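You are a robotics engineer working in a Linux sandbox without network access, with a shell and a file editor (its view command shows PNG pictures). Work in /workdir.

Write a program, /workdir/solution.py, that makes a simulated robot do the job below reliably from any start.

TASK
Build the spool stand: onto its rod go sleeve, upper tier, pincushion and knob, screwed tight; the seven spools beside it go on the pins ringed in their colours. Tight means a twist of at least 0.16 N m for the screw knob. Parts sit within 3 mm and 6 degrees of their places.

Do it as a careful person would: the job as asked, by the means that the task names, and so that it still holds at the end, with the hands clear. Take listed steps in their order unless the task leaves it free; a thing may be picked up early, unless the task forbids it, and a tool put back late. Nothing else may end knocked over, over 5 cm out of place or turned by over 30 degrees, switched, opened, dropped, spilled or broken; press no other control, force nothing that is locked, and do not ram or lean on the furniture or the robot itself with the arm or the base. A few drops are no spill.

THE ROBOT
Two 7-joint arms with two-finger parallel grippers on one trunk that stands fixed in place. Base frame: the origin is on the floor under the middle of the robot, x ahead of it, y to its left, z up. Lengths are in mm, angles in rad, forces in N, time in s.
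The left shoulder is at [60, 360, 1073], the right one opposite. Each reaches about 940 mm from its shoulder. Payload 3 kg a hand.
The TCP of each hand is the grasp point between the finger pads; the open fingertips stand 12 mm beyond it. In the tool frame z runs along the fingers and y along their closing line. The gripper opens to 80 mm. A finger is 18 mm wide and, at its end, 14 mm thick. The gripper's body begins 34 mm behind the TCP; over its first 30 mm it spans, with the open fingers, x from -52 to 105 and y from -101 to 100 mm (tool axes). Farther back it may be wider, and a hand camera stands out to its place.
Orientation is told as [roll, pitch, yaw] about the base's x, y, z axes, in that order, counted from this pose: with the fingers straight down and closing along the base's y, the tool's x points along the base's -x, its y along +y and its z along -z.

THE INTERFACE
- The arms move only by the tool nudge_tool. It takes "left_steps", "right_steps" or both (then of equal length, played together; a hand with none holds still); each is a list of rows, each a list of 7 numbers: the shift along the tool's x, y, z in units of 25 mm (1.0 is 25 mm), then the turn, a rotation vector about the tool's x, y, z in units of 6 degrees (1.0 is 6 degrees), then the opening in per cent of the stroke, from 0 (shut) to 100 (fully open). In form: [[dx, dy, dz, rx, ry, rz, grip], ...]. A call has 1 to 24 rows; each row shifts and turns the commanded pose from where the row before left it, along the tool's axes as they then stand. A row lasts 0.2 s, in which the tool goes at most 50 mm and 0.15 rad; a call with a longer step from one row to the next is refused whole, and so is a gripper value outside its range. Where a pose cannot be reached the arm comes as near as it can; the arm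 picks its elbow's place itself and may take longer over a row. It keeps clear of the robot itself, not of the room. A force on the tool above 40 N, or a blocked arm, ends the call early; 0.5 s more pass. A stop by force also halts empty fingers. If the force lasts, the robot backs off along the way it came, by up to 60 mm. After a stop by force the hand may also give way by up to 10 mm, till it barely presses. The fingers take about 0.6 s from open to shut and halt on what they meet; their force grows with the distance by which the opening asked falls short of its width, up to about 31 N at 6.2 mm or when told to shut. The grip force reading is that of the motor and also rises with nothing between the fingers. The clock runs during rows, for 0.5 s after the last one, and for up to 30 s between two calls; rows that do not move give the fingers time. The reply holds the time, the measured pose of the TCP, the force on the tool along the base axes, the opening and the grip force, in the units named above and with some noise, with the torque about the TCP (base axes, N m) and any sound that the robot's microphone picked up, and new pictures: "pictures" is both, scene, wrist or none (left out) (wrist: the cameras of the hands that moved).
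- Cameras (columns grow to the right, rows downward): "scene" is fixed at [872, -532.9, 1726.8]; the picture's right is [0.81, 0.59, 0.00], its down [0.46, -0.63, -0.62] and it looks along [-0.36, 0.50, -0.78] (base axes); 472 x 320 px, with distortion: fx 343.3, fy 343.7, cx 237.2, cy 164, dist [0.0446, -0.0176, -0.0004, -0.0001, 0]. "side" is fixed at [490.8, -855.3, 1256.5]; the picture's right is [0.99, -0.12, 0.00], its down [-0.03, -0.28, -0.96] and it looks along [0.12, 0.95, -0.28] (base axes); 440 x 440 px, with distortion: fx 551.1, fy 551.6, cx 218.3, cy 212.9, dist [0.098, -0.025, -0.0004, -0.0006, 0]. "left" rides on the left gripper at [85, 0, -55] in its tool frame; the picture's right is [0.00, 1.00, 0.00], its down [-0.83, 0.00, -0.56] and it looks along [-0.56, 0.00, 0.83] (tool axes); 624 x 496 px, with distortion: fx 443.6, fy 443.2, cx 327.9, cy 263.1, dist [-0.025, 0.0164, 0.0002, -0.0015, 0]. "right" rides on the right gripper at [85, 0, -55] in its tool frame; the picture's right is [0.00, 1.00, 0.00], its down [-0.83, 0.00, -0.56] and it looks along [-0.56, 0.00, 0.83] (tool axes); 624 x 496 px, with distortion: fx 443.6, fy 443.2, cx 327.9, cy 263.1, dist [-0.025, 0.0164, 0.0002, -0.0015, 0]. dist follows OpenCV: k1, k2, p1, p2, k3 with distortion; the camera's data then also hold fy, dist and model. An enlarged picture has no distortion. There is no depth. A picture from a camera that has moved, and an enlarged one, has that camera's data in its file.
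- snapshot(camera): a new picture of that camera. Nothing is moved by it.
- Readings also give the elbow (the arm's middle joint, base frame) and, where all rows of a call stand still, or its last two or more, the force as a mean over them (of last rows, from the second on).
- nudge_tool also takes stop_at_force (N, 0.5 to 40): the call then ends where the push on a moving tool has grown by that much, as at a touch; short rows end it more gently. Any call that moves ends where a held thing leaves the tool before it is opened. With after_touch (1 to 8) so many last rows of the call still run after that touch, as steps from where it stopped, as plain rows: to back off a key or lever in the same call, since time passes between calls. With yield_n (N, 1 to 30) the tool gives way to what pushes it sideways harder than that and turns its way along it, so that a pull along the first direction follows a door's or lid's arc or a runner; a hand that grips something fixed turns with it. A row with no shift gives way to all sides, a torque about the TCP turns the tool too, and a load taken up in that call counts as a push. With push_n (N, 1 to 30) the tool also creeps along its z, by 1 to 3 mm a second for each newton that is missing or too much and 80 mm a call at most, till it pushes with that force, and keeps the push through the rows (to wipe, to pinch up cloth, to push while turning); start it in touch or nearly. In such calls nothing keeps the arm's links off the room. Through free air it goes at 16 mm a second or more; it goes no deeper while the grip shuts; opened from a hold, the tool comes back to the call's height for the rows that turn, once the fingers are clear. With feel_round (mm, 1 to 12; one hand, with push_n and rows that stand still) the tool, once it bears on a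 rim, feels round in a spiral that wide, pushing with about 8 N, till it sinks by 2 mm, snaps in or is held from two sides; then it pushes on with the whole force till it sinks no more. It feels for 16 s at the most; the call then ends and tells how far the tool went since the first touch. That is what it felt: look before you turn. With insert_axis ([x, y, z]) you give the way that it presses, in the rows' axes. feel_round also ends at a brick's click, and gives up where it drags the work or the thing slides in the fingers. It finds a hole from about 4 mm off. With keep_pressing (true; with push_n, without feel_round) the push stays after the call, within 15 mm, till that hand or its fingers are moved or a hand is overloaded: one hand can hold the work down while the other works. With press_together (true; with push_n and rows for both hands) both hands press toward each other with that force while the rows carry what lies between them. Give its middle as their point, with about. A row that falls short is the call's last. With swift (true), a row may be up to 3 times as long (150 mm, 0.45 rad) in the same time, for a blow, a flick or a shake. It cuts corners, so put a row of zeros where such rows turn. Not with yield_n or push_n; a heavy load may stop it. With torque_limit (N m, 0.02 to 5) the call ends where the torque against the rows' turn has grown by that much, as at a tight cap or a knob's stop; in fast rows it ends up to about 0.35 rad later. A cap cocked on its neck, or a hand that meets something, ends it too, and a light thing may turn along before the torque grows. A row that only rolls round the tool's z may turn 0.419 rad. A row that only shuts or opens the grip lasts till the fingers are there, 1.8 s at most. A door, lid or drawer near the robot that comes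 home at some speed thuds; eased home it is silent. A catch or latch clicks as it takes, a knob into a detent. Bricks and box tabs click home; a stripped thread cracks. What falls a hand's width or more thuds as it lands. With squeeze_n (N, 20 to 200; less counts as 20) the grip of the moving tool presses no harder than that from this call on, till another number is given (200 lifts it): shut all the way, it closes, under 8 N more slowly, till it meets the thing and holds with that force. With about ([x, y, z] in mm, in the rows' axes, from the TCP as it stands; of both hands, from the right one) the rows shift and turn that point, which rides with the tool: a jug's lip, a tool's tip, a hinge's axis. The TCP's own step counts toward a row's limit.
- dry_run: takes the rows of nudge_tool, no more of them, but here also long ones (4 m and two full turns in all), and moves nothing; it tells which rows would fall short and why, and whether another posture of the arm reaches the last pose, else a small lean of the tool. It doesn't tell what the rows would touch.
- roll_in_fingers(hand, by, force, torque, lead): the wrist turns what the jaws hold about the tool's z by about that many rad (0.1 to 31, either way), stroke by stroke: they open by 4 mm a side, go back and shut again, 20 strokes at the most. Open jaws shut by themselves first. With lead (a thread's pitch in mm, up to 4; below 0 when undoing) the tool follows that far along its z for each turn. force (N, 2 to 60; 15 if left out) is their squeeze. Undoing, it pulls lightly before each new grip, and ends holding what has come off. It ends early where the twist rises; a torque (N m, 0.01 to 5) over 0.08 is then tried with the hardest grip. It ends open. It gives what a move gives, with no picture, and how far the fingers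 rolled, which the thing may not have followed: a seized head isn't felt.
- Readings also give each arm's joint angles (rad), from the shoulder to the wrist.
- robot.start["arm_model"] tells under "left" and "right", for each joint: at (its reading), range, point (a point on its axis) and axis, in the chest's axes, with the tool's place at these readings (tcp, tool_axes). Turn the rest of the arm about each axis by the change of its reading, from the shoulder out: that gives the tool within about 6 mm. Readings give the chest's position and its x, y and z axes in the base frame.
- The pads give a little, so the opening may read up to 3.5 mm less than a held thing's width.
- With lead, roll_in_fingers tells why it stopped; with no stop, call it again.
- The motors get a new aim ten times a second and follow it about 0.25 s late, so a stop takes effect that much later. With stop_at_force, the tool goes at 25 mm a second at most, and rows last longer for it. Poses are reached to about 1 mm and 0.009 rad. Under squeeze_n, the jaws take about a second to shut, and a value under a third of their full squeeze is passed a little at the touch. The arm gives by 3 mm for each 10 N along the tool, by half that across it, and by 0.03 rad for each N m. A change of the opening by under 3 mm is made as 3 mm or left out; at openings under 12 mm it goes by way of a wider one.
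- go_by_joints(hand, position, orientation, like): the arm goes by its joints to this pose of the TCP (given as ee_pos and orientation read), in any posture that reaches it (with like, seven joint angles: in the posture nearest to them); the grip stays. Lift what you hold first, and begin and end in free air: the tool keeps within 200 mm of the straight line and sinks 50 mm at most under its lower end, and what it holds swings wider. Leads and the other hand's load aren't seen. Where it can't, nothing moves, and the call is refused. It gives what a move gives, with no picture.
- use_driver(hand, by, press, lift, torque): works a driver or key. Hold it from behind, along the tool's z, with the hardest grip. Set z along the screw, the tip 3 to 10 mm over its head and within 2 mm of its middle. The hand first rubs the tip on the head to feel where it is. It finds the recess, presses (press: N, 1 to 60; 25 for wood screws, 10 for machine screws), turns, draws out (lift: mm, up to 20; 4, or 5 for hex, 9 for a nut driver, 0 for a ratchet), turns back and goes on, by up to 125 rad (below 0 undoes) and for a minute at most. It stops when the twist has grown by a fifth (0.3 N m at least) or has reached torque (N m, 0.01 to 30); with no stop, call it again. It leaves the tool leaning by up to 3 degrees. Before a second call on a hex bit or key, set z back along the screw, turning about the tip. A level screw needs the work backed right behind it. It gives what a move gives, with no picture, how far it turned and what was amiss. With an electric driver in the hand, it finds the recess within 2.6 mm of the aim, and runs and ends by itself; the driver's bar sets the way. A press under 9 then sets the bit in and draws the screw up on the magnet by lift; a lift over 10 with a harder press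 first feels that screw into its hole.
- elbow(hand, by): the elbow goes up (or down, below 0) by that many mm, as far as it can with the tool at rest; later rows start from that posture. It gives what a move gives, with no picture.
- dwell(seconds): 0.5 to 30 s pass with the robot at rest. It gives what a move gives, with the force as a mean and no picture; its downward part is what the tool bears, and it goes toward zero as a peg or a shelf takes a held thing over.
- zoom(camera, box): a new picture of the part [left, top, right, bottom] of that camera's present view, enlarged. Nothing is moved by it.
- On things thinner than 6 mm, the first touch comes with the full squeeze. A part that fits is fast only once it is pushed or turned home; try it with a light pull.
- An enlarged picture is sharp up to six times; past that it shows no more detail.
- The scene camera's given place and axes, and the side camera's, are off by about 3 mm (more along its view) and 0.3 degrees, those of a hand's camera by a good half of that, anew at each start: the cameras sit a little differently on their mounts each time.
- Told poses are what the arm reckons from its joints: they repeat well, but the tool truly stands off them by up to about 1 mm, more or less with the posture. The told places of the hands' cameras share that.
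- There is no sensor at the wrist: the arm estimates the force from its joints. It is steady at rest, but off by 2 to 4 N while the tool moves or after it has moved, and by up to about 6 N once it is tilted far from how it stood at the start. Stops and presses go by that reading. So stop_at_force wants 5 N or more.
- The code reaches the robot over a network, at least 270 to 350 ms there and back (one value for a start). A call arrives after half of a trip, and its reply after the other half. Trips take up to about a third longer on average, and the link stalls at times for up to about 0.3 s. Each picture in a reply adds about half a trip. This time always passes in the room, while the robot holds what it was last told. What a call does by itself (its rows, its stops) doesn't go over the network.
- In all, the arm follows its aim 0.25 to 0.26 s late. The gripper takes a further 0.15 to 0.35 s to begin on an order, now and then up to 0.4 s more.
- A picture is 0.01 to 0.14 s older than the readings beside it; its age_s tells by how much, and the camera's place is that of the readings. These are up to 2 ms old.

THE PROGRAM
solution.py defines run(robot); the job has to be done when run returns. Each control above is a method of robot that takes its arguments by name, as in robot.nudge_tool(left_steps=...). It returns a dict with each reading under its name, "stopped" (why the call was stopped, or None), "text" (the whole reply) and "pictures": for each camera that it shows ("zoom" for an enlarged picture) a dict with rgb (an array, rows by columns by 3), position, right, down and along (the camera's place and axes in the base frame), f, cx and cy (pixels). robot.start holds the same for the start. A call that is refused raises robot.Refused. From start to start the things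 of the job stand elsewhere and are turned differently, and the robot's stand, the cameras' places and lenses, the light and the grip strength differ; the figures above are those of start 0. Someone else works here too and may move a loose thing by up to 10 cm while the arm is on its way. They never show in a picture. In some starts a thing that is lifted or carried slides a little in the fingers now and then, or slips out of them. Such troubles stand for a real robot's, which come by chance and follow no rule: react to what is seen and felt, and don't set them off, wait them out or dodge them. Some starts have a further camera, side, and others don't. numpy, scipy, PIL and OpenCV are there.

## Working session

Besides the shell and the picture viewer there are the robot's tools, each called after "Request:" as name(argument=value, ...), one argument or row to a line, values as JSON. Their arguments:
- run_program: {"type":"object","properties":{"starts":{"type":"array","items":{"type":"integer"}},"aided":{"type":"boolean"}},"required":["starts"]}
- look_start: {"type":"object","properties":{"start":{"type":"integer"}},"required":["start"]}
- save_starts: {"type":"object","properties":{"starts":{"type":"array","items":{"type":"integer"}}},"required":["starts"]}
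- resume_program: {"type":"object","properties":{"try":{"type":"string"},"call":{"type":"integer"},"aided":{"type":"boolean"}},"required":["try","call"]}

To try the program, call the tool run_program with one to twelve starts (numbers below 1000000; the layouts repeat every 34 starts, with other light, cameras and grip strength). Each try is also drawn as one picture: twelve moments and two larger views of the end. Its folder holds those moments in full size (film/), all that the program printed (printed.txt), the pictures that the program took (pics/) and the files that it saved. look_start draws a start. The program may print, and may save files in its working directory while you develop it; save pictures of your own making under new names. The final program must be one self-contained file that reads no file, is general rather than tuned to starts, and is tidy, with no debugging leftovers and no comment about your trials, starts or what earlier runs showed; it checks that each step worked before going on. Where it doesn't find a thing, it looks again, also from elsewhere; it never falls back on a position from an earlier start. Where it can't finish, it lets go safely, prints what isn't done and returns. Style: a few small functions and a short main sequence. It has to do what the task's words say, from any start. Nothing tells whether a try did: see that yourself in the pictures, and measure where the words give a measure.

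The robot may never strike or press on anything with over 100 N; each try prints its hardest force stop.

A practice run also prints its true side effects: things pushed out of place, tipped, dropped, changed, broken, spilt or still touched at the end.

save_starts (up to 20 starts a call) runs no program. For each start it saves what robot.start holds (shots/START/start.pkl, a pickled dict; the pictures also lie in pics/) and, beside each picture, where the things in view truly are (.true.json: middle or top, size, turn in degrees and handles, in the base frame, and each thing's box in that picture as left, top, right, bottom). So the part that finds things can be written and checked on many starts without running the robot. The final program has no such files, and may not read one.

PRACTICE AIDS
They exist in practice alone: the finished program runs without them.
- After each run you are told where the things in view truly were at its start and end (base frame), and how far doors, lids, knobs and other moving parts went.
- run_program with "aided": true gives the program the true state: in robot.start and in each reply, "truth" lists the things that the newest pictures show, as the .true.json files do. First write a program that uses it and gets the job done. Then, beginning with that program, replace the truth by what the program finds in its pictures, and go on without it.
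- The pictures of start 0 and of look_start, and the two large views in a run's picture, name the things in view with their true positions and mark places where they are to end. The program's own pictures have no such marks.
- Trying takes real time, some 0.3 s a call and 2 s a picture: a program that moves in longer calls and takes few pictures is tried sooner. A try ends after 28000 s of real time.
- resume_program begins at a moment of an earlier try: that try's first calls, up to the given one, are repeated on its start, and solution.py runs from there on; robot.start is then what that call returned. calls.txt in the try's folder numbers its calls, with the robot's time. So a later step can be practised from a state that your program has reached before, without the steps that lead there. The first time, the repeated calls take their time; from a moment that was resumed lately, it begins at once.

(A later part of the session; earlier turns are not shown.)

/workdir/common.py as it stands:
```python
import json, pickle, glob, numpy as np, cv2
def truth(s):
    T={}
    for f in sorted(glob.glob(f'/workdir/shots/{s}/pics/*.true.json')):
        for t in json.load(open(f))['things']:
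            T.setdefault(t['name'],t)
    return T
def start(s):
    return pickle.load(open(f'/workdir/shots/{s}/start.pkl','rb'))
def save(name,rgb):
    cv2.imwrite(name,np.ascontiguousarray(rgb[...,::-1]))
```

View /workdir/v/m1.png

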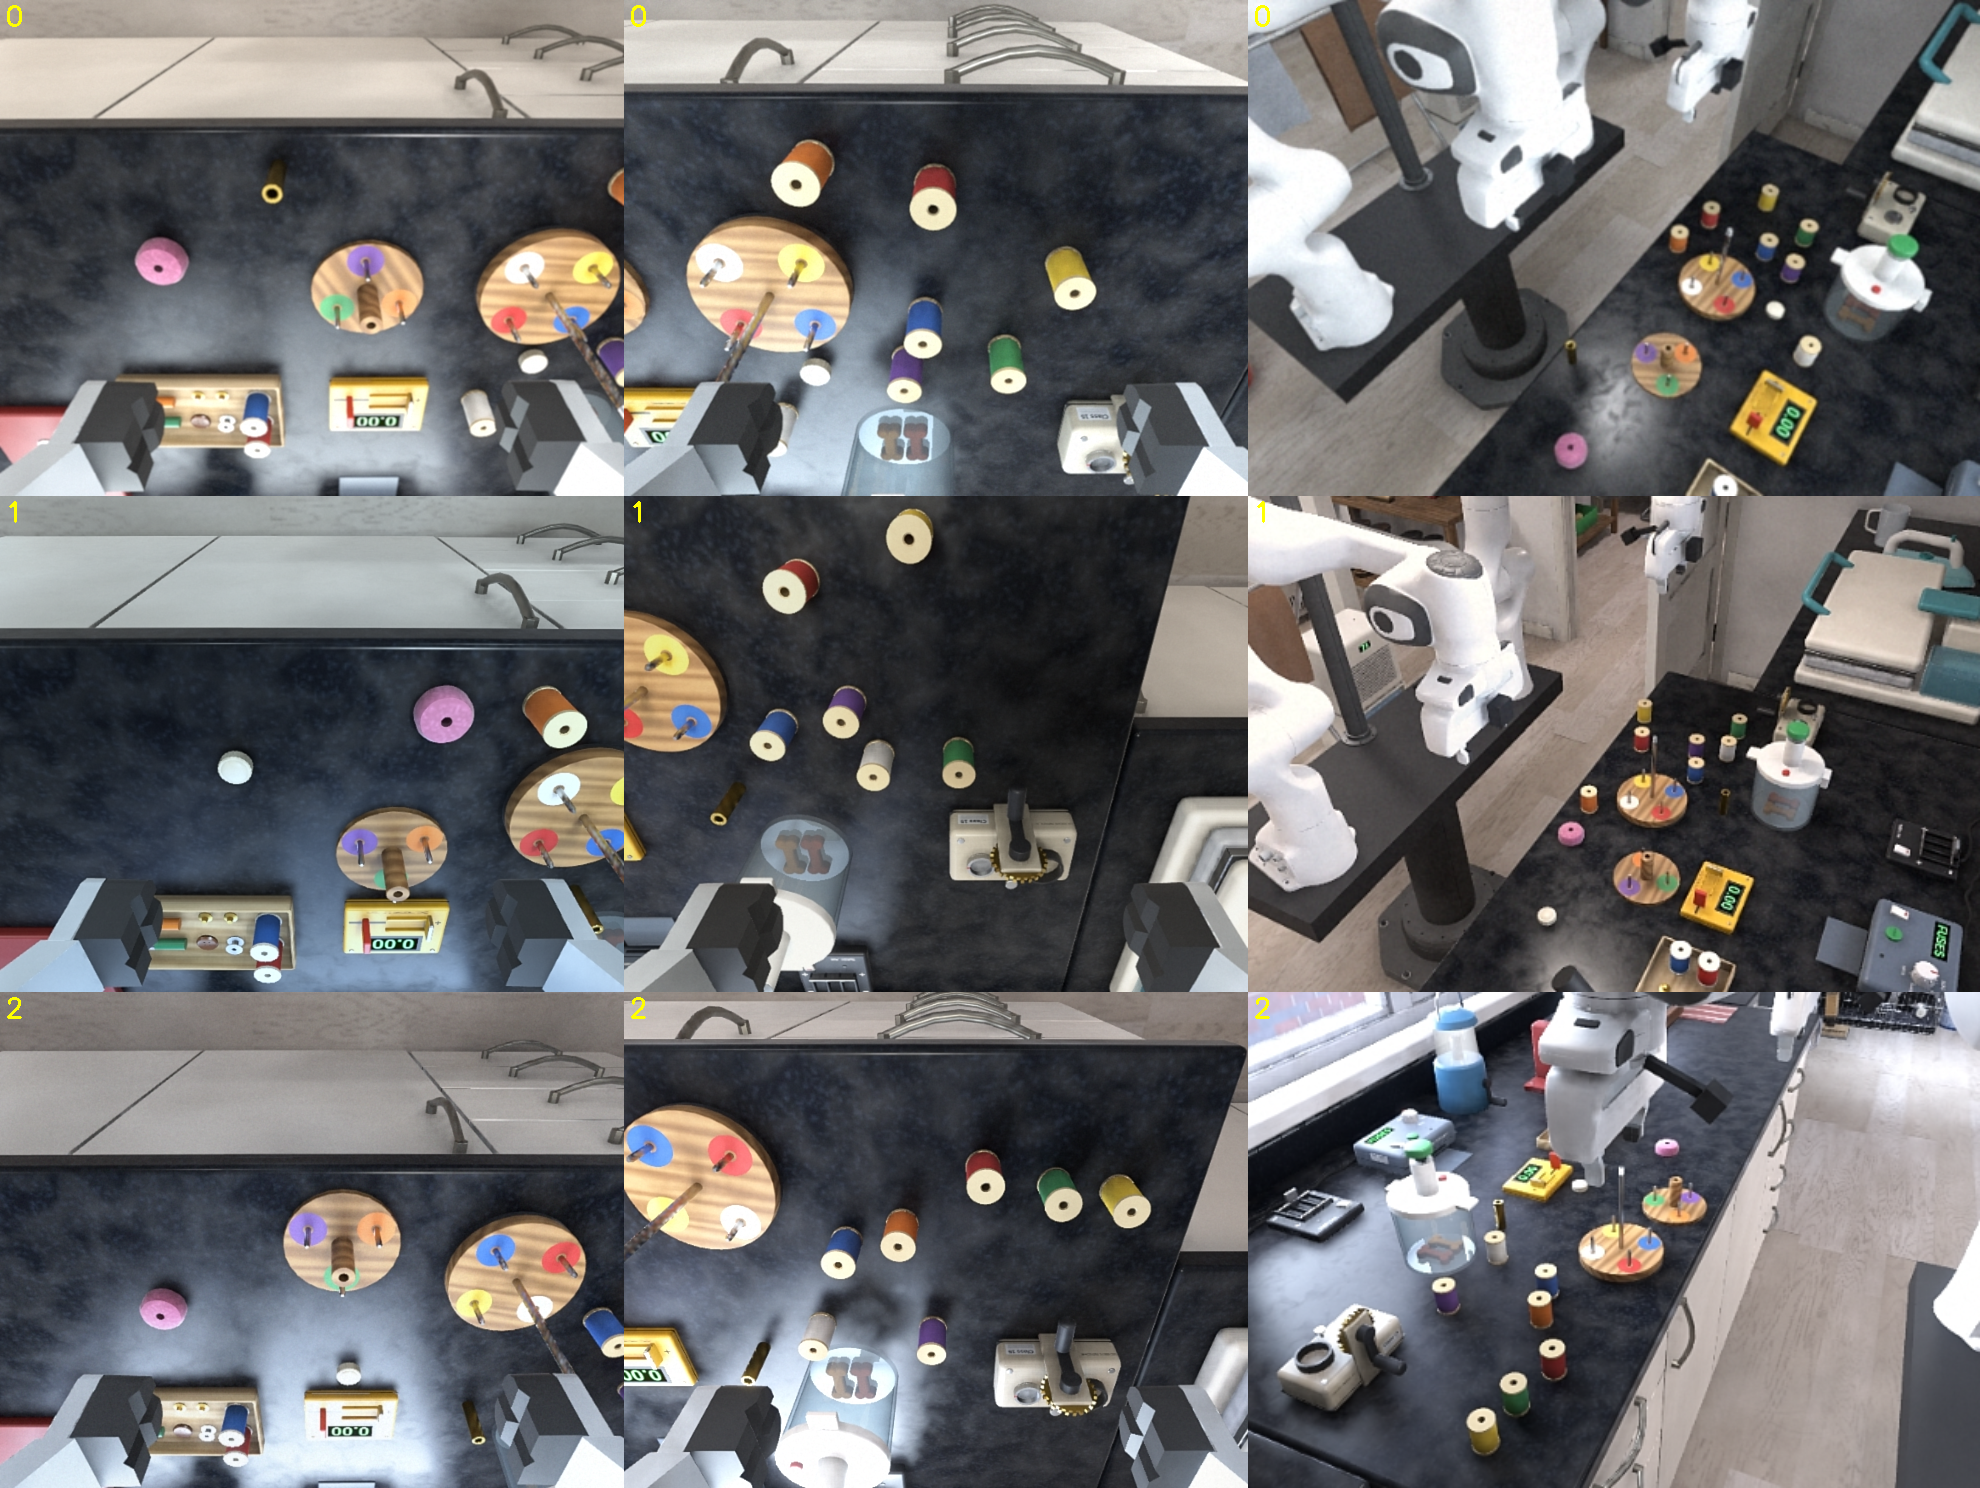

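View /workdir/v/m2.png

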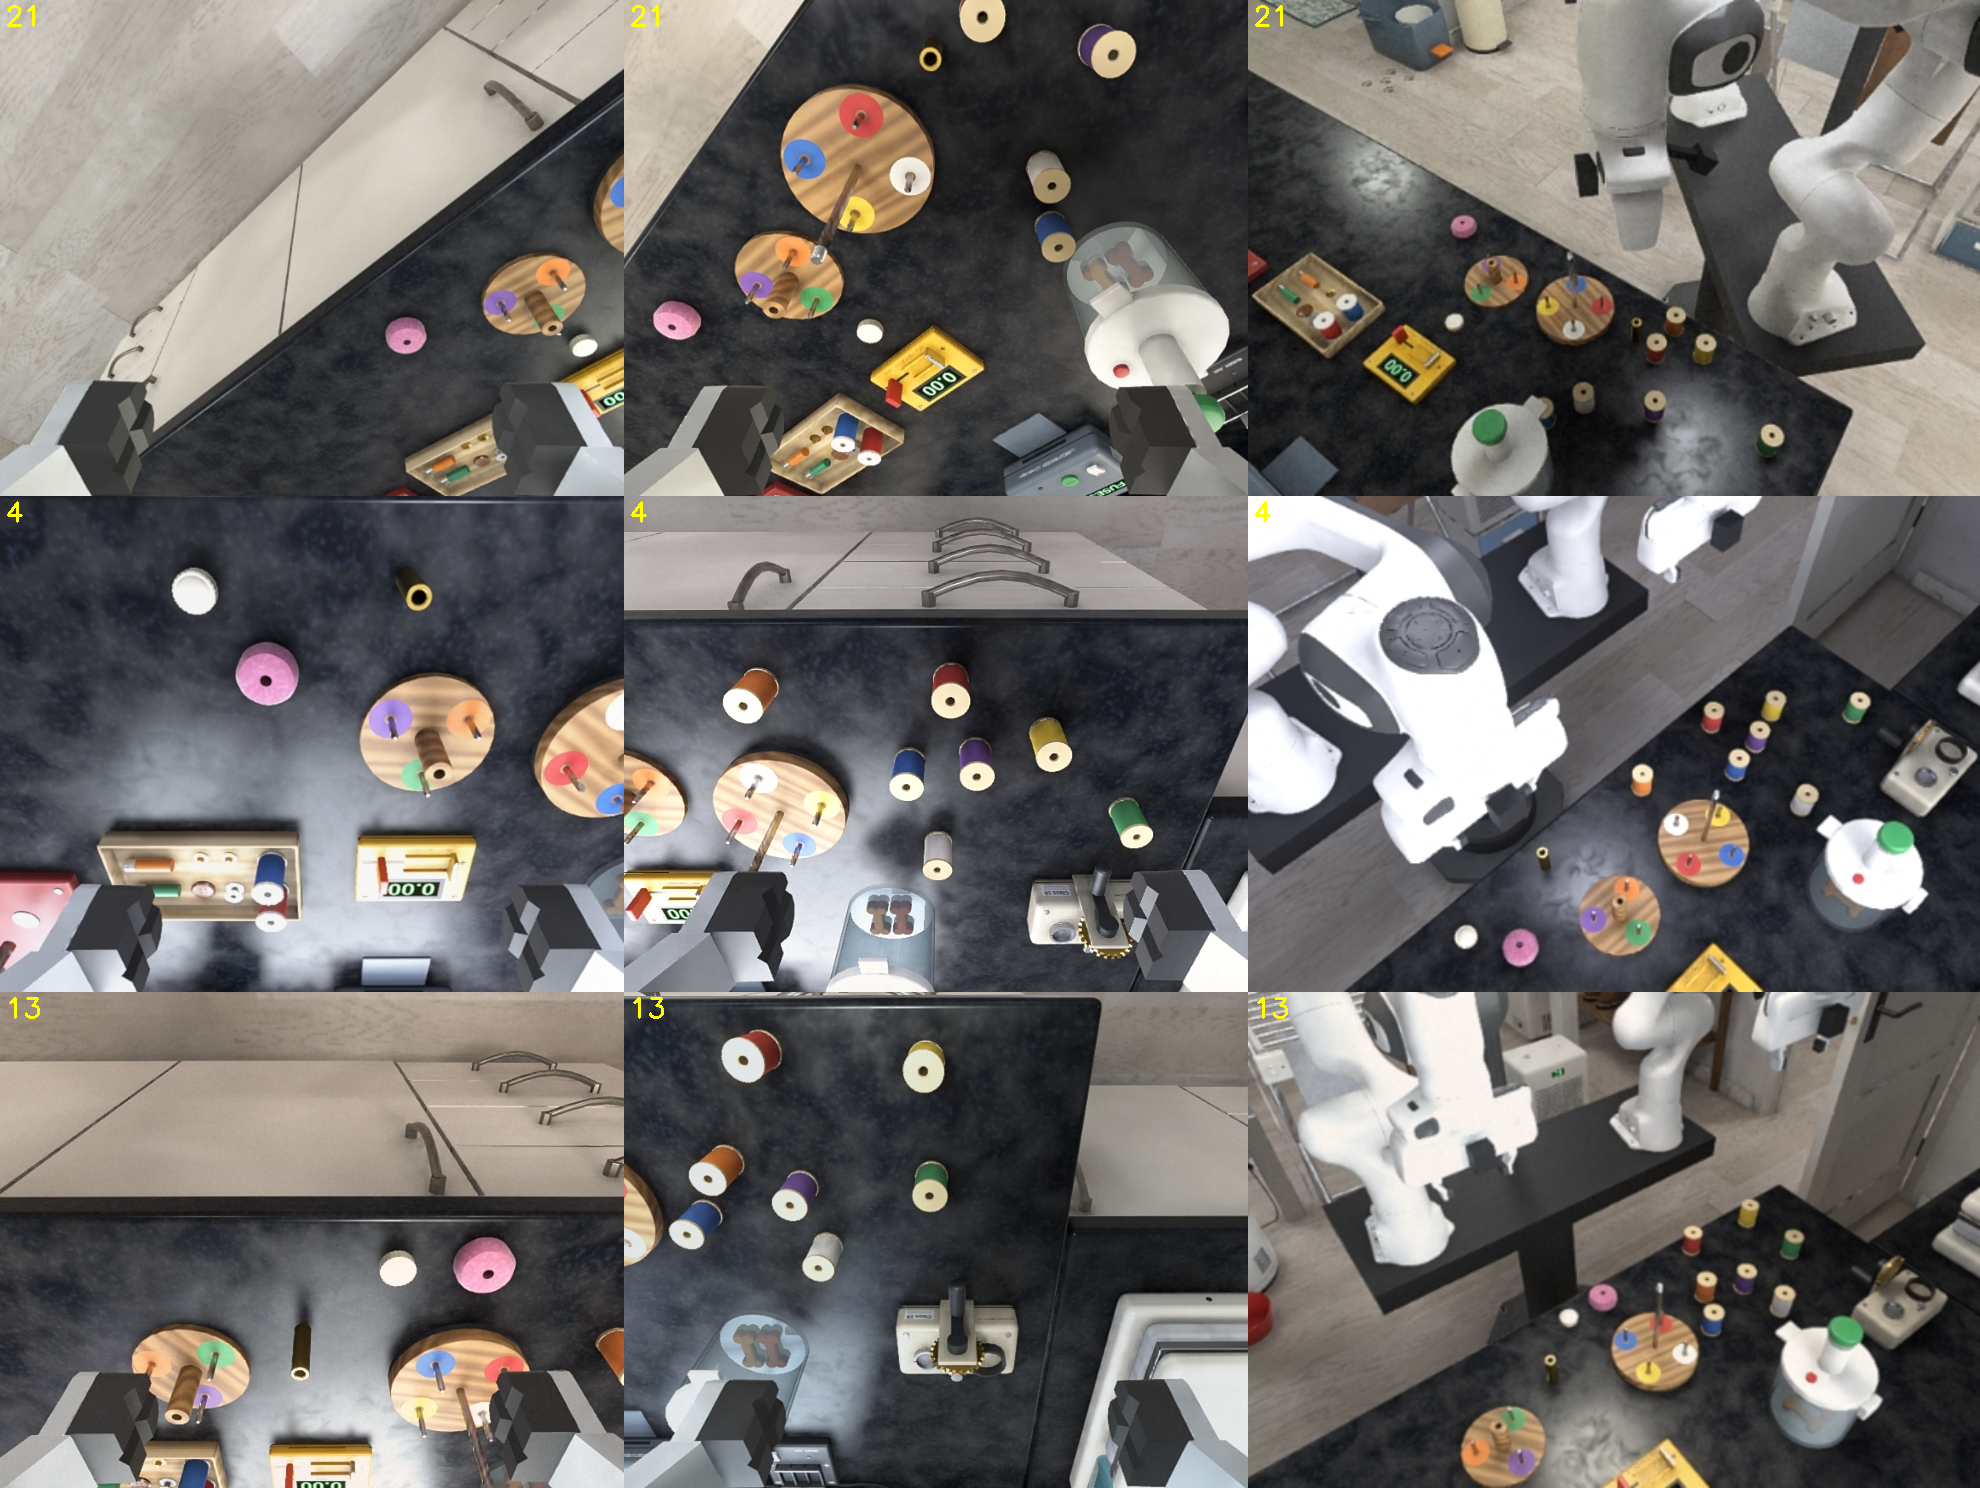

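```bash
cd /workdir; cat > lib.py <<'EOF'
import numpy as np, pickle, cv2, time
from scipy.spatial.transform import Rotation as Rot
DOWN=np.diag([-1.,1.,-1.])
def rot_of(rpy): return Rot.from_euler('xyz',rpy).as_matrix()@DOWN
def rpy_of(R): return Rot.from_matrix(R@DOWN).as_euler('xyz')
def tool_rot(yaw,tilt):
    return (Rot.from_euler('z',yaw,degrees=True)*Rot.from_euler('y',-tilt,degrees=True)).as_matrix()@DOWN
class Bot:
    def __init__(s,robot):
        s.r=robot; s.last=robot.start; s.n=0
        s.grip={'left':100,'right':100}
    def pose(s,h): return np.array(s.last[h+'_ee_pos']),rot_of(s.last[h+'_orientation'])
    def rows(s,h,p1,R1,step=40,turn=0.12,grip=None):
        p0,R0=s.pose(h)
        if R1 is None: R1=R0
        rv=Rot.from_matrix(R0.T@R1).as_rotvec()
        n=int(max(1,np.ceil(np.linalg.norm(np.array(p1)-p0)/step),np.ceil(np.linalg.norm(rv)/turn)))
        d=(np.array(p1)-p0)/n; out=[]; R=R0
        if grip is not None: s.grip[h]=grip
        for i in range(n):
            out.append([*map(float,R.T@d/25),*map(float,np.degrees(rv/n)/6),s.grip[h]])
            R=R@Rot.from_rotvec(rv/n).as_matrix()
        return out
    def move(s,h,p,R=None,step=40,turn=0.12,grip=None,**kw):
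        rows=s.rows(h,p,R,step,turn,grip)
        for i in range(0,len(rows),24):
            s.last=s.r.nudge_tool(**{h+'_steps':rows[i:i+24]},**kw)
            if s.last['stopped']: break
        s.show(h,p)
        return s.last
    def setgrip(s,h,g,**kw):
        s.grip[h]=g
        s.last=s.r.nudge_tool(**{h+'_steps':[[0,0,0,0,0,0,g]]},**kw); s.show(h,None); return s.last
    def show(s,h,p):
        L=s.last
        print('t%.1f'%L['time_s'],h,'aim',None if p is None else np.round(p,1),'at',L[h+'_ee_pos'],L[h+'_orientation'],'F',L[h+'_contact_force'],'T',L[h+'_ft_torque'],'op',L[h+'_opening'],L[h+'_grip_force'],'stop',L['stopped'])
    def keep(s,name,rep):
        pickle.dump(rep,open(name+'.pkl','wb'))
    def zoom(s,cam,box,name):
        r=s.r.zoom(camera=cam,box=[float(b) for b in box]); s.keep(name,r); return r
    def snap(s,cam,name):
        r=s.r.snapshot(camera=cam); s.keep(name,r); return r
def project(c,P):
    P=np.atleast_2d(np.asarray(P,float))-c['position']
    x=P@c['right']/(P@c['along']); y=P@c['down']/(P@c['along'])
    d=c.get('dist')
    if d is not None:
        r2=x*x+y*y; k=1+d[0]*r2+d[1]*r2*r2
        x,y=x*k+2*d[2]*x*y+d[3]*(r2+2*x*x), y*k+d[2]*(r2+2*y*y)+2*d[3]*x*y
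    return np.c_[c['f']*x+c['cx'],c.get('fy',c['f'])*y+c['cy']]
EOF
cat > mk.sh <<'EOF'
#!/bin/bash
cat /workdir/lib.py "$1" > /workdir/solution.py
EOF
chmod +x mk.sh
cat > e1.py <<'EOF'
def run(robot):
    b=Bot(robot)
    side=robot.start['pictures']['side']
    def zs(P,half,name,cam='side',c=side):
        u=project(c,P)[0]
        r=b.zoom(cam,[u[0]-half,u[1]-half,u[0]+half,u[1]+half],name); return r
    r=zs([690,30,996],65,'z_base')
    print(r['text']); print({k:(v if k!='rgb' else v.shape) for k,v in r['pictures']['zoom'].items()})
    zs([697,-151,940],50,'z_tier')
    zs([565,-236,937],30,'z_sleeve')
    zs([658,-355,921],35,'z_cush')
    zs([799,47,919],18,'z_knob')
    zs([579,80,932],22,'z_spool')
    # show the gripper to the side camera
    r=b.move('right',[520,-330,1060],tool_rot(0,0),pictures='both')
    print(r['text'])
    zs([500,-330,1150],170,'z_hand0')
    b.move('right',[520,-330,1060],tool_rot(90,0))
    zs([520,-330,1150],170,'z_hand90')
    b.move('right',[520,-330,1060],tool_rot(-90,0))
    zs([520,-330,1150],170,'z_hand-90')
EOF
./mk.sh e1.py
```

```text
(no output)
```

Request:
run_program(
  starts=[0],
  aided=true,
)

```text
start 0: the program crashed; ended at 6 s after 8 calls; force stops 0; side effects: none; picture: runs/003_start0/film.png
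truly, at the start (base frame, mm): spool stand base middle [690.0, 30.0, 996.0], turned -90.0 degrees; brass sleeve middle [565.0, -236.0, 937.0], turned -67.0 degrees; upper tier middle [697.0, -151.0, 940.0], turned -145.0 degrees; pincushion middle [658.0, -355.0, 921.0], turned -8.0 degrees; red cotton spool middle [597.0, 172.0, 932.0], turned -151.0 degrees; blue cotton spool middle [727.0, 160.0, 932.0], turned -106.0 degrees; yellow cotton spool middle [671.0, 282.0, 932.0], turned -108.0 degrees; white cotton spool middle [878.0, -5.0, 932.0], turned 139.0 degrees; green cotton spool middle [773.0, 238.0, 932.0], turned 57.0 degrees; orange cotton spool middle [579.0, 80.0, 932.0], turned -56.0 degrees; purple cotton spool middle [787.0, 141.0, 932.0], turned 72.0 degrees; screw knob middle [799.0, 47.0, 919.0], turned 61.0 degrees; vacuum pump knob middle [920.0, 130.0, 1103.0], slid to -0.0 (shut 0.0, open 42.0); bobbin winder crank middle [825.0, 380.0, 961.0], turned to 0.0 degrees (shut 0.0, open 360.0); vacuum treat jar lid middle [918.0, 130.0, 1035.0], turned to -0.0 degrees (shut 0.0, open 100.0); vacuum release button middle [920.0, 92.0, 1035.0], slid to -0.0 (shut 0.0, open 3.0)
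truly, at the end (base frame, mm): spool stand base middle [690.0, 30.0, 996.0], turned -90.0 degrees; brass sleeve middle [565.0, -236.0, 937.0], turned -67.0 degrees; upper tier middle [697.0, -151.0, 940.0], turned -145.0 degrees; pincushion middle [658.0, -355.0, 921.0], turned -8.0 degrees; red cotton spool middle [597.0, 172.0, 932.0], turned -151.0 degrees; blue cotton spool middle [727.0, 160.0, 932.0], turned -106.0 degrees; yellow cotton spool middle [671.0, 282.0, 932.0], turned -108.0 degrees; white cotton spool middle [878.0, -5.0, 932.0], turned 139.0 degrees; green cotton spool middle [773.0, 238.0, 932.0], turned 57.0 degrees; orange cotton spool middle [579.0, 80.0, 932.0], turned -56.0 degrees; purple cotton spool middle [787.0, 141.0, 932.0], turned 72.0 degrees; screw knob middle [799.0, 47.0, 919.0], turned 61.0 degrees; press stud middle [865.0, -325.0, 918.0], turned -90.0 degrees; press stud middle [865.0, -355.0, 918.0], turned -90.0 degrees; thread reel middle [870.0, -280.0, 936.0], turned -90.0 degrees; rechargeable cell middle [870.0, -410.0, 921.0], turned -90.0 degrees
truly, parts that move: vacuum pump knob slides from 0 (shut) to 42 (open) mm: -0 at the start, -0 to -0 on the way, -0 at the end; bobbin winder crank turns from 0 (shut) to 360 (open) degrees: 0 at the start, 0 to 0 on the way, 0 at the end; vacuum treat jar lid turns from 0 (shut) to 100 (open) degrees: -0 at the start, -0 to -0 on the way, -0 at the end; vacuum release button slides from 0 (shut) to 3 (open) mm: -0 at the start, -0 to -0 on the way, -0 at the end; tester contact slides from 0 (shut) to 22 (open) mm: -0 at the start, -0 to -0 on the way, -0 at the end
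3.39 times; it has an f, cx and cy of its own
{'position': array([ 490.8, -855.3, 1256.5]), 'right': array([ 0.9924, -0.1234,  0.    ]), 'down': array([-0.0345, -0.2776, -0.9601]), 'along': array([ 0.1185,  0.9527, -0.2798]), 'f': 1870.4, 'cx': 44.5, 'cy': 224.8, 'age_s': 0.061, 'rgb': (440, 440, 3)}
t5.1 right aim [ 520 -330 1060] at [520.3, -330.0, 1059.7] [0.002, 0.001, 0.0] F [-0.3, 1.0, 2.6] T [-0.02, 0.02, 0.11] op 79.9 0.0 stop None
time_s: 5.1
left_ee_pos: [539.0, 184.8, 1175.4]
left_orientation: [0.0, 0.0, 0.0]
left_contact_force: [0.1, -0.8, -0.4]
left_ft_torque: [-0.05, -0.05, -0.08]
left_opening: 79.9
left_grip_force: 0.0
left_joint angles: [0.218, -0.166, 0.122, 1.988, 0.021, 1.318, 0.333]
left_elbow: [86.0, 343.9, 1398.0]
right_ee_pos: [520.3, -330.0, 1059.7]
right_orientation: [0.002, 0.001, 0.0]
right_contact_force: [-0.3, 1.0, 2.6]
right_ft_torque: [-0.02, 0.02, 0.11]
right_opening: 79.9
right_grip_force: 0.0
right_joint angles: [0.054, -0.243, 0.01, 2.37, 0.005, 1.016, 0.059]
right_elbow: [63.9, -358.9, 1400.0]
right joints allow a turn about the tool's z of: [2.094, -3.84]
chest position: [-0.2, 0.4, 1072.9]
chest axes: [[1.0, -0.0001, 0.0001], [0.0001, 1.0, -0.0002], [-0.0001, 0.0002, 1.0]]
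Traceback (most recent call last):
  File "solution.py", line 67, in run
    zs([500,-330,1150],170,'z_hand0')
    ~~^^^^^^^^^^^^^^^^^^^^^^^^^^^^^^^
  File "solution.py", line 56, in zs
    r=b.zoom(cam,[u[0]-half,u[1]-half,u[0]+half,u[1]+half],name); return r
  File "solution.py", line 40, in zoom
    r=s.r.zoom(camera=cam,box=[float(b) for b in box]); s.keep(name,r); return r
Refused: -9.580152569031185 is not a number from 0 to 440
```

```bash
cd /workdir; ls -R runs/003_start0 | head -60; ls; cat runs/003_start0/calls.txt; cat > tile.py <<'EOF'
import sys, pickle, numpy as np, cv2
from common import save
def load(f):
    if f.endswith('.pkl'):
        r=pickle.load(open(f,'rb')); return list(r['pictures'].values())[-1]['rgb']
    return cv2.imread(f)[...,::-1]
def tile(ims,cols,h=None):
    if h: ims=[cv2.resize(i,(int(i.shape[1]*h/i.shape[0]),h),interpolation=cv2.INTER_CUBIC if i.shape[0]<h else cv2.INTER_AREA) for i in ims]
    H=max(i.shape[0] for i in ims); W=max(i.shape[1] for i in ims)
    rows=-(-len(ims)//cols); out=np.zeros((rows*H,cols*W,3),np.uint8)
    for k,i in enumerate(ims): out[k//cols*H:k//cols*H+i.shape[0],k%cols*W:k%cols*W+i.shape[1]]=i
    return out
if __name__=='__main__':
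    save(sys.argv[1],tile([load(f) for f in sys.argv[4:]],int(sys.argv[2]),int(sys.argv[3])))
EOF
d=runs/003_start0; python3 tile.py v/a.png 3 560 $d/z_base.pkl $d/z_tier.pkl $d/z_sleeve.pkl $d/z_cush.pkl $d/z_knob.pkl $d/z_spool.pkl
```

```text
runs/003_start0:
calls.txt
film
film.png
pics
printed.txt
solution.py
z_base.pkl
z_cush.pkl
z_knob.pkl
z_sleeve.pkl
z_spool.pkl
z_tier.pkl

runs/003_start0/film:
00_0s.png
01_0s.png
02_0s.png
03_5s.png
04_5s.png
05_5s.png
06_5s.png
07_5s.png
08_5s.png
09_6s.png
10_6s.png
11_6s.png

runs/003_start0/pics:
000_left.json
000_left.png
000_right.json
000_right.png
000_scene.json
000_scene.png
000_side.json
000_side.png
001_zoom.json
001_zoom.png
002_zoom.json
002_zoom.png
003_zoom.json
003_zoom.png
004_zoom.json
004_zoom.png
005_zoom.json
005_zoom.png
006_zoom.json
006_zoom.png
007_right.json
007_right.png
007_scene.json
007_scene.png
common.py
e1.py
lib.py
mk.sh
mont.py
pics
runs
shots
solution.py
start0
v
1 0.2 s zoom
2 0.8 s zoom
3 1.3 s zoom
4 1.8 s zoom
5 2.4 s zoom
6 2.9 s zoom
7 5.1 s nudge_tool
```

View /workdir/v/a.png

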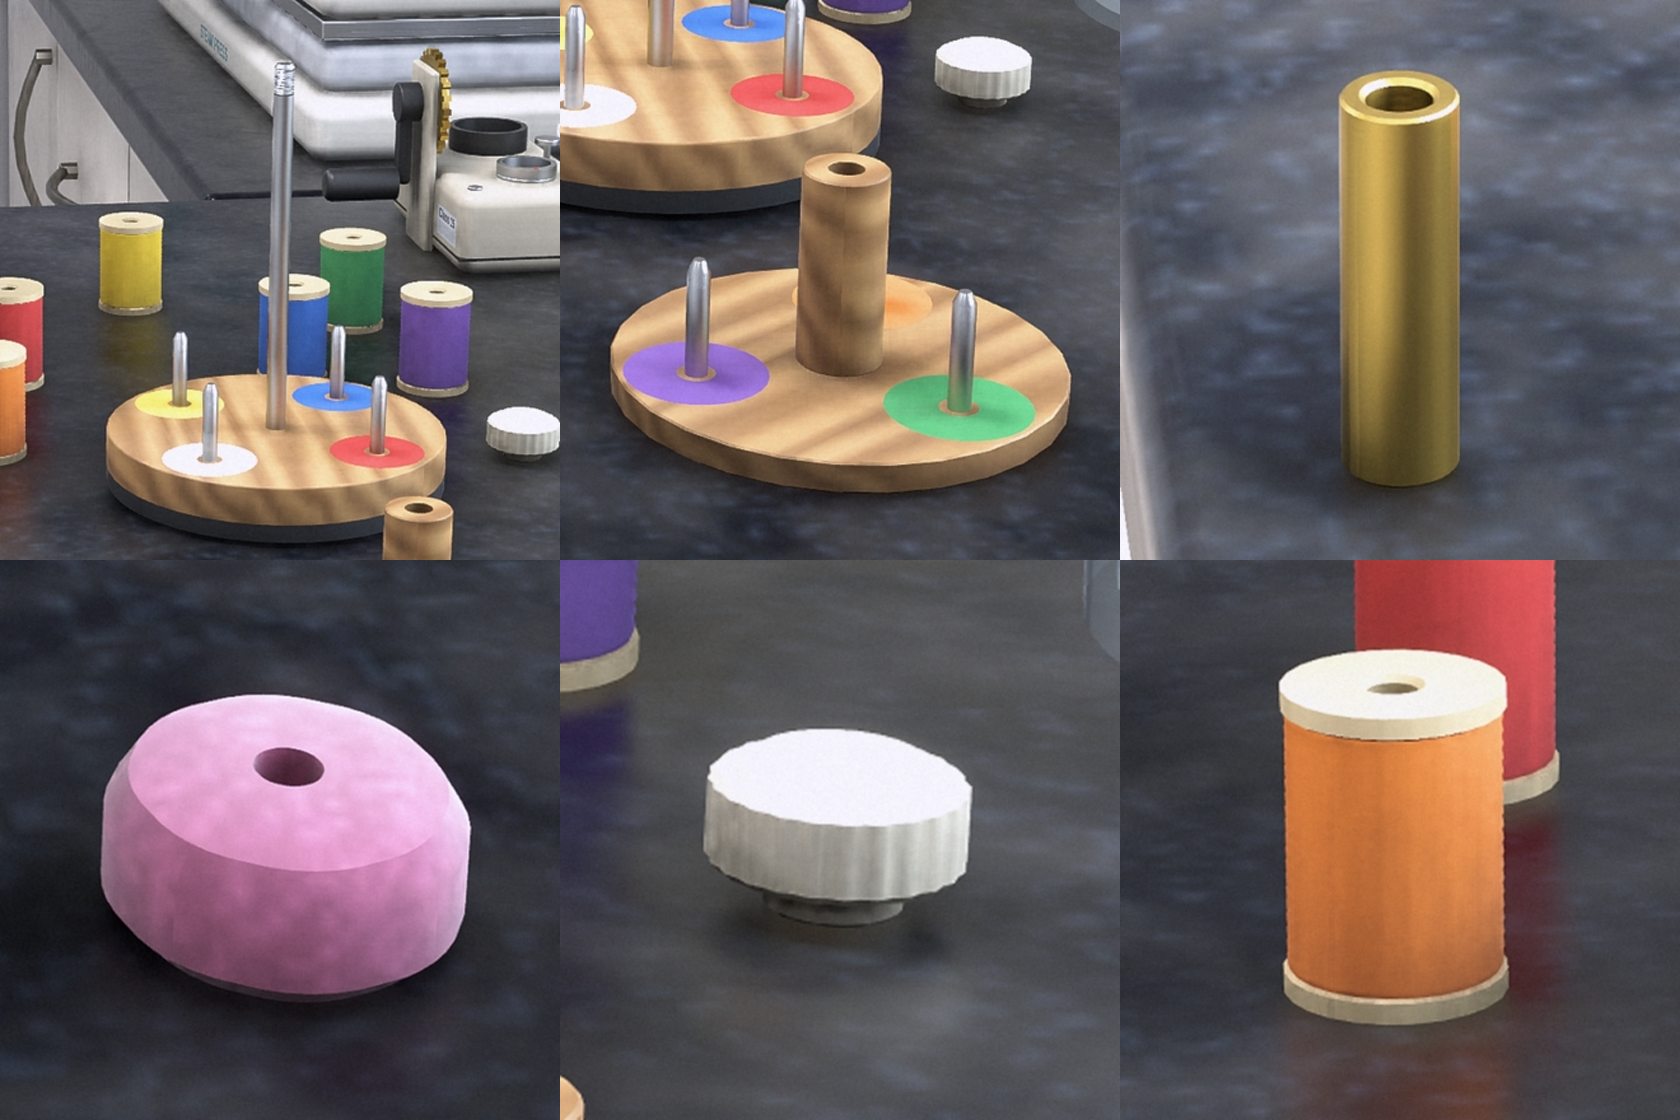

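```bash
cd /workdir; cat > e1.py <<'EOF'
def run(robot):
    b=Bot(robot)
    side=robot.start['pictures']['side']
    def zs(P,half,name,cam='side',c=side):
        u=np.clip(project(c,P)[0],half,440-half)
        r=b.zoom(cam,[u[0]-half,u[1]-half,u[0]+half,u[1]+half],name); return r
    b.move('left',[400,400,1250],tool_rot(0,0))
    b.move('right',[540,-100,1200],tool_rot(0,0))
    b.move('right',[540,-100,1000],tool_rot(0,0))
    zs([520,-100,1110],125,'z_hand0')
    b.move('right',[540,-100,1100],tool_rot(90,0))
    zs([540,-100,1170],110,'z_hand90')
    b.move('right',[540,-100,1100],tool_rot(-90,0))
    zs([540,-100,1170],110,'z_hand-90')
    b.move('right',[540,-100,1100],tool_rot(0,0))
    b.move('right',[600,-100,1100],tool_rot(0,70))
    zs([510,-100,1120],120,'z_hand_t')
    b.move('right',[600,-200,1100],tool_rot(-60,70))
    zs([580,-200,1120],120,'z_hand_t2')
EOF
./mk.sh e1.py
```

```text
(no output)
```

Request:
run_program(
  starts=[0],
  aided=true,
)

```text
start 0: the program ran to its end; ended at 26 s after 14 calls; force stops 0; side effects: none; picture: runs/004_start0/film.png
truly, at the start (base frame, mm): spool stand base middle [690.0, 30.0, 996.0], turned -90.0 degrees; brass sleeve middle [565.0, -236.0, 937.0], turned -67.0 degrees; upper tier middle [697.0, -151.0, 940.0], turned -145.0 degrees; pincushion middle [658.0, -355.0, 921.0], turned -8.0 degrees; red cotton spool middle [597.0, 172.0, 932.0], turned -151.0 degrees; blue cotton spool middle [727.0, 160.0, 932.0], turned -106.0 degrees; yellow cotton spool middle [671.0, 282.0, 932.0], turned -108.0 degrees; white cotton spool middle [878.0, -5.0, 932.0], turned 139.0 degrees; green cotton spool middle [773.0, 238.0, 932.0], turned 57.0 degrees; orange cotton spool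 middle [579.0, 80.0, 932.0], turned -56.0 degrees; purple cotton spool middle [787.0, 141.0, 932.0], turned 72.0 degrees; screw knob middle [799.0, 47.0, 919.0], turned 61.0 degrees; vacuum pump knob middle [920.0, 130.0, 1103.0], slid to -0.0 (shut 0.0, open 42.0); bobbin winder crank middle [825.0, 380.0, 961.0], turned to 0.0 degrees (shut 0.0, open 360.0); vacuum treat jar lid middle [918.0, 130.0, 1035.0], turned to -0.0 degrees (shut 0.0, open 100.0); vacuum release button middle [920.0, 92.0, 1035.0], slid to -0.0 (shut 0.0, open 3.0)
truly, at the end (base frame, mm): spool stand base middle [690.0, 30.0, 996.0], turned -90.0 degrees; brass sleeve middle [565.0, -236.0, 937.0], turned -67.0 degrees; upper tier middle [697.0, -151.0, 940.0], turned -145.0 degrees; pincushion middle [658.0, -355.0, 921.0], turned -8.0 degrees; red cotton spool middle [597.0, 172.0, 932.0], turned -151.0 degrees; blue cotton spool middle [727.0, 160.0, 932.0], turned -106.0 degrees; yellow cotton spool middle [671.0, 282.0, 932.0], turned -108.0 degrees; white cotton spool middle [878.0, -5.0, 932.0], turned 139.0 degrees; green cotton spool middle [773.0, 238.0, 932.0], turned 57.0 degrees; orange cotton spool middle [579.0, 80.0, 932.0], turned -56.0 degrees; purple cotton spool middle [787.0, 141.0, 932.0], turned 72.0 degrees; screw knob middle [799.0, 47.0, 919.0], turned 61.0 degrees; tester contact middle [860.0, -166.0, 943.0], slid to -0.0 (shut 0.0, open 22.0); cell tester middle [880.0, -130.0, 926.0], turned -90.0 degrees; thread reel middle [870.0, -280.0, 936.0], turned -90.0 degrees; vacuum release button middle [920.0, 92.0, 1035.0], slid to -0.0 (shut 0.0, open 3.0)
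truly, parts that move: vacuum pump knob slides from 0 (shut) to 42 (open) mm: -0 at the start, -0 to -0 on the way, -0 at the end; bobbin winder crank turns from 0 (shut) to 360 (open) degrees: 0 at the start, 0 to 0 on the way, 0 at the end; vacuum treat jar lid turns from 0 (shut) to 100 (open) degrees: -0 at the start, -0 to -0 on the way, -0 at the end; vacuum release button slides from 0 (shut) to 3 (open) mm: -0 at the start, -0 to -0 on the way, -0 at the end; tester contact slides from 0 (shut) to 22 (open) mm: -0 at the start, -0 to -0 on the way, -0 at the end
t2.1 left aim [ 400  400 1250] at [399.5, 401.0, 1250.2] [-0.004, -0.002, -0.002] F [1.3, -0.5, -0.6] T [-0.06, 0.05, -0.16] op 79.9 0.0 stop None
t3.5 right aim [ 540 -100 1200] at [539.1, -99.2, 1200.5] [-0.002, 0.001, 0.0] F [-2.6, -0.7, 2.1] T [0.16, -0.16, 0.04] op 79.9 0.0 stop None
t5.6 right aim [ 540 -100 1000] at [540.3, -99.9, 999.8] [0.0, 0.0, 0.002] F [-1.7, 0.0, 0.7] T [-0.03, -0.17, 0.16] op 79.9 0.1 stop None
t9.8 right aim [ 540 -100 1100] at [540.4, -100.3, 1100.8] [0.0, -0.005, 1.572] F [0.4, -0.7, -0.7] T [0.03, 0.1, 0.08] op 79.9 0.0 stop None
t19.9 right aim [ 540 -100 1100] at [540.7, -99.8, 1100.9] [0.002, 0.0, -1.569] F [0.1, -0.4, 1.1] T [0.02, 0.02, 0.08] op 79.9 0.1 stop None
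t22.2 right aim [ 540 -100 1100] at [540.9, -100.4, 1100.4] [-0.002, -0.001, -1.3] F [-0.3, -0.9, -1.3] T [0.08, 0.01, 0.06] op 79.9 0.1 stop None
t23.4 right aim [ 600 -100 1100] at [540.6, -101.4, 1100.5] [-0.002, -0.001, -1.3] F [-0.1, -0.4, -1.0] T [-0.01, -0.01, 0.1] op 79.9 0.1 stop None
t24.9 right aim [ 600 -200 1100] at [540.8, -103.5, 1100.4] [0.002, -0.011, -1.3] F [-0.6, 0.4, -1.1] T [0.04, 0.05, 0.12] op 79.9 0.1 stop None
```

```bash
cd /workdir; d=runs/004_start0; cat $d/calls.txt; python3 tile.py v/a.png 2 880 $d/z_hand0.pkl $d/z_hand90.pkl $d/z_hand-90.pkl $d/z_hand_t2.pkl; python3 -c "
import pickle
r=pickle.load(open('$d/z_hand_t2.pkl','rb')); print(r['text']); print(r.keys())"
```

```text
1 2.1 s nudge_tool
2 3.5 s nudge_tool
3 5.6 s nudge_tool
4 6.0 s zoom
5 9.8 s nudge_tool
6 10.2 s zoom
7 18.5 s nudge_tool
8 19.9 s nudge_tool
9 20.3 s zoom
10 22.2 s nudge_tool
11 23.4 s nudge_tool
12 23.7 s zoom
13 24.9 s nudge_tool
14 25.3 s zoom
1.84 times; it has an f, cx and cy of its own
dict_keys(['stopped', 'text', '1.84 times; it has an f, cx and cy of its own', 'truth', 'pictures'])
```

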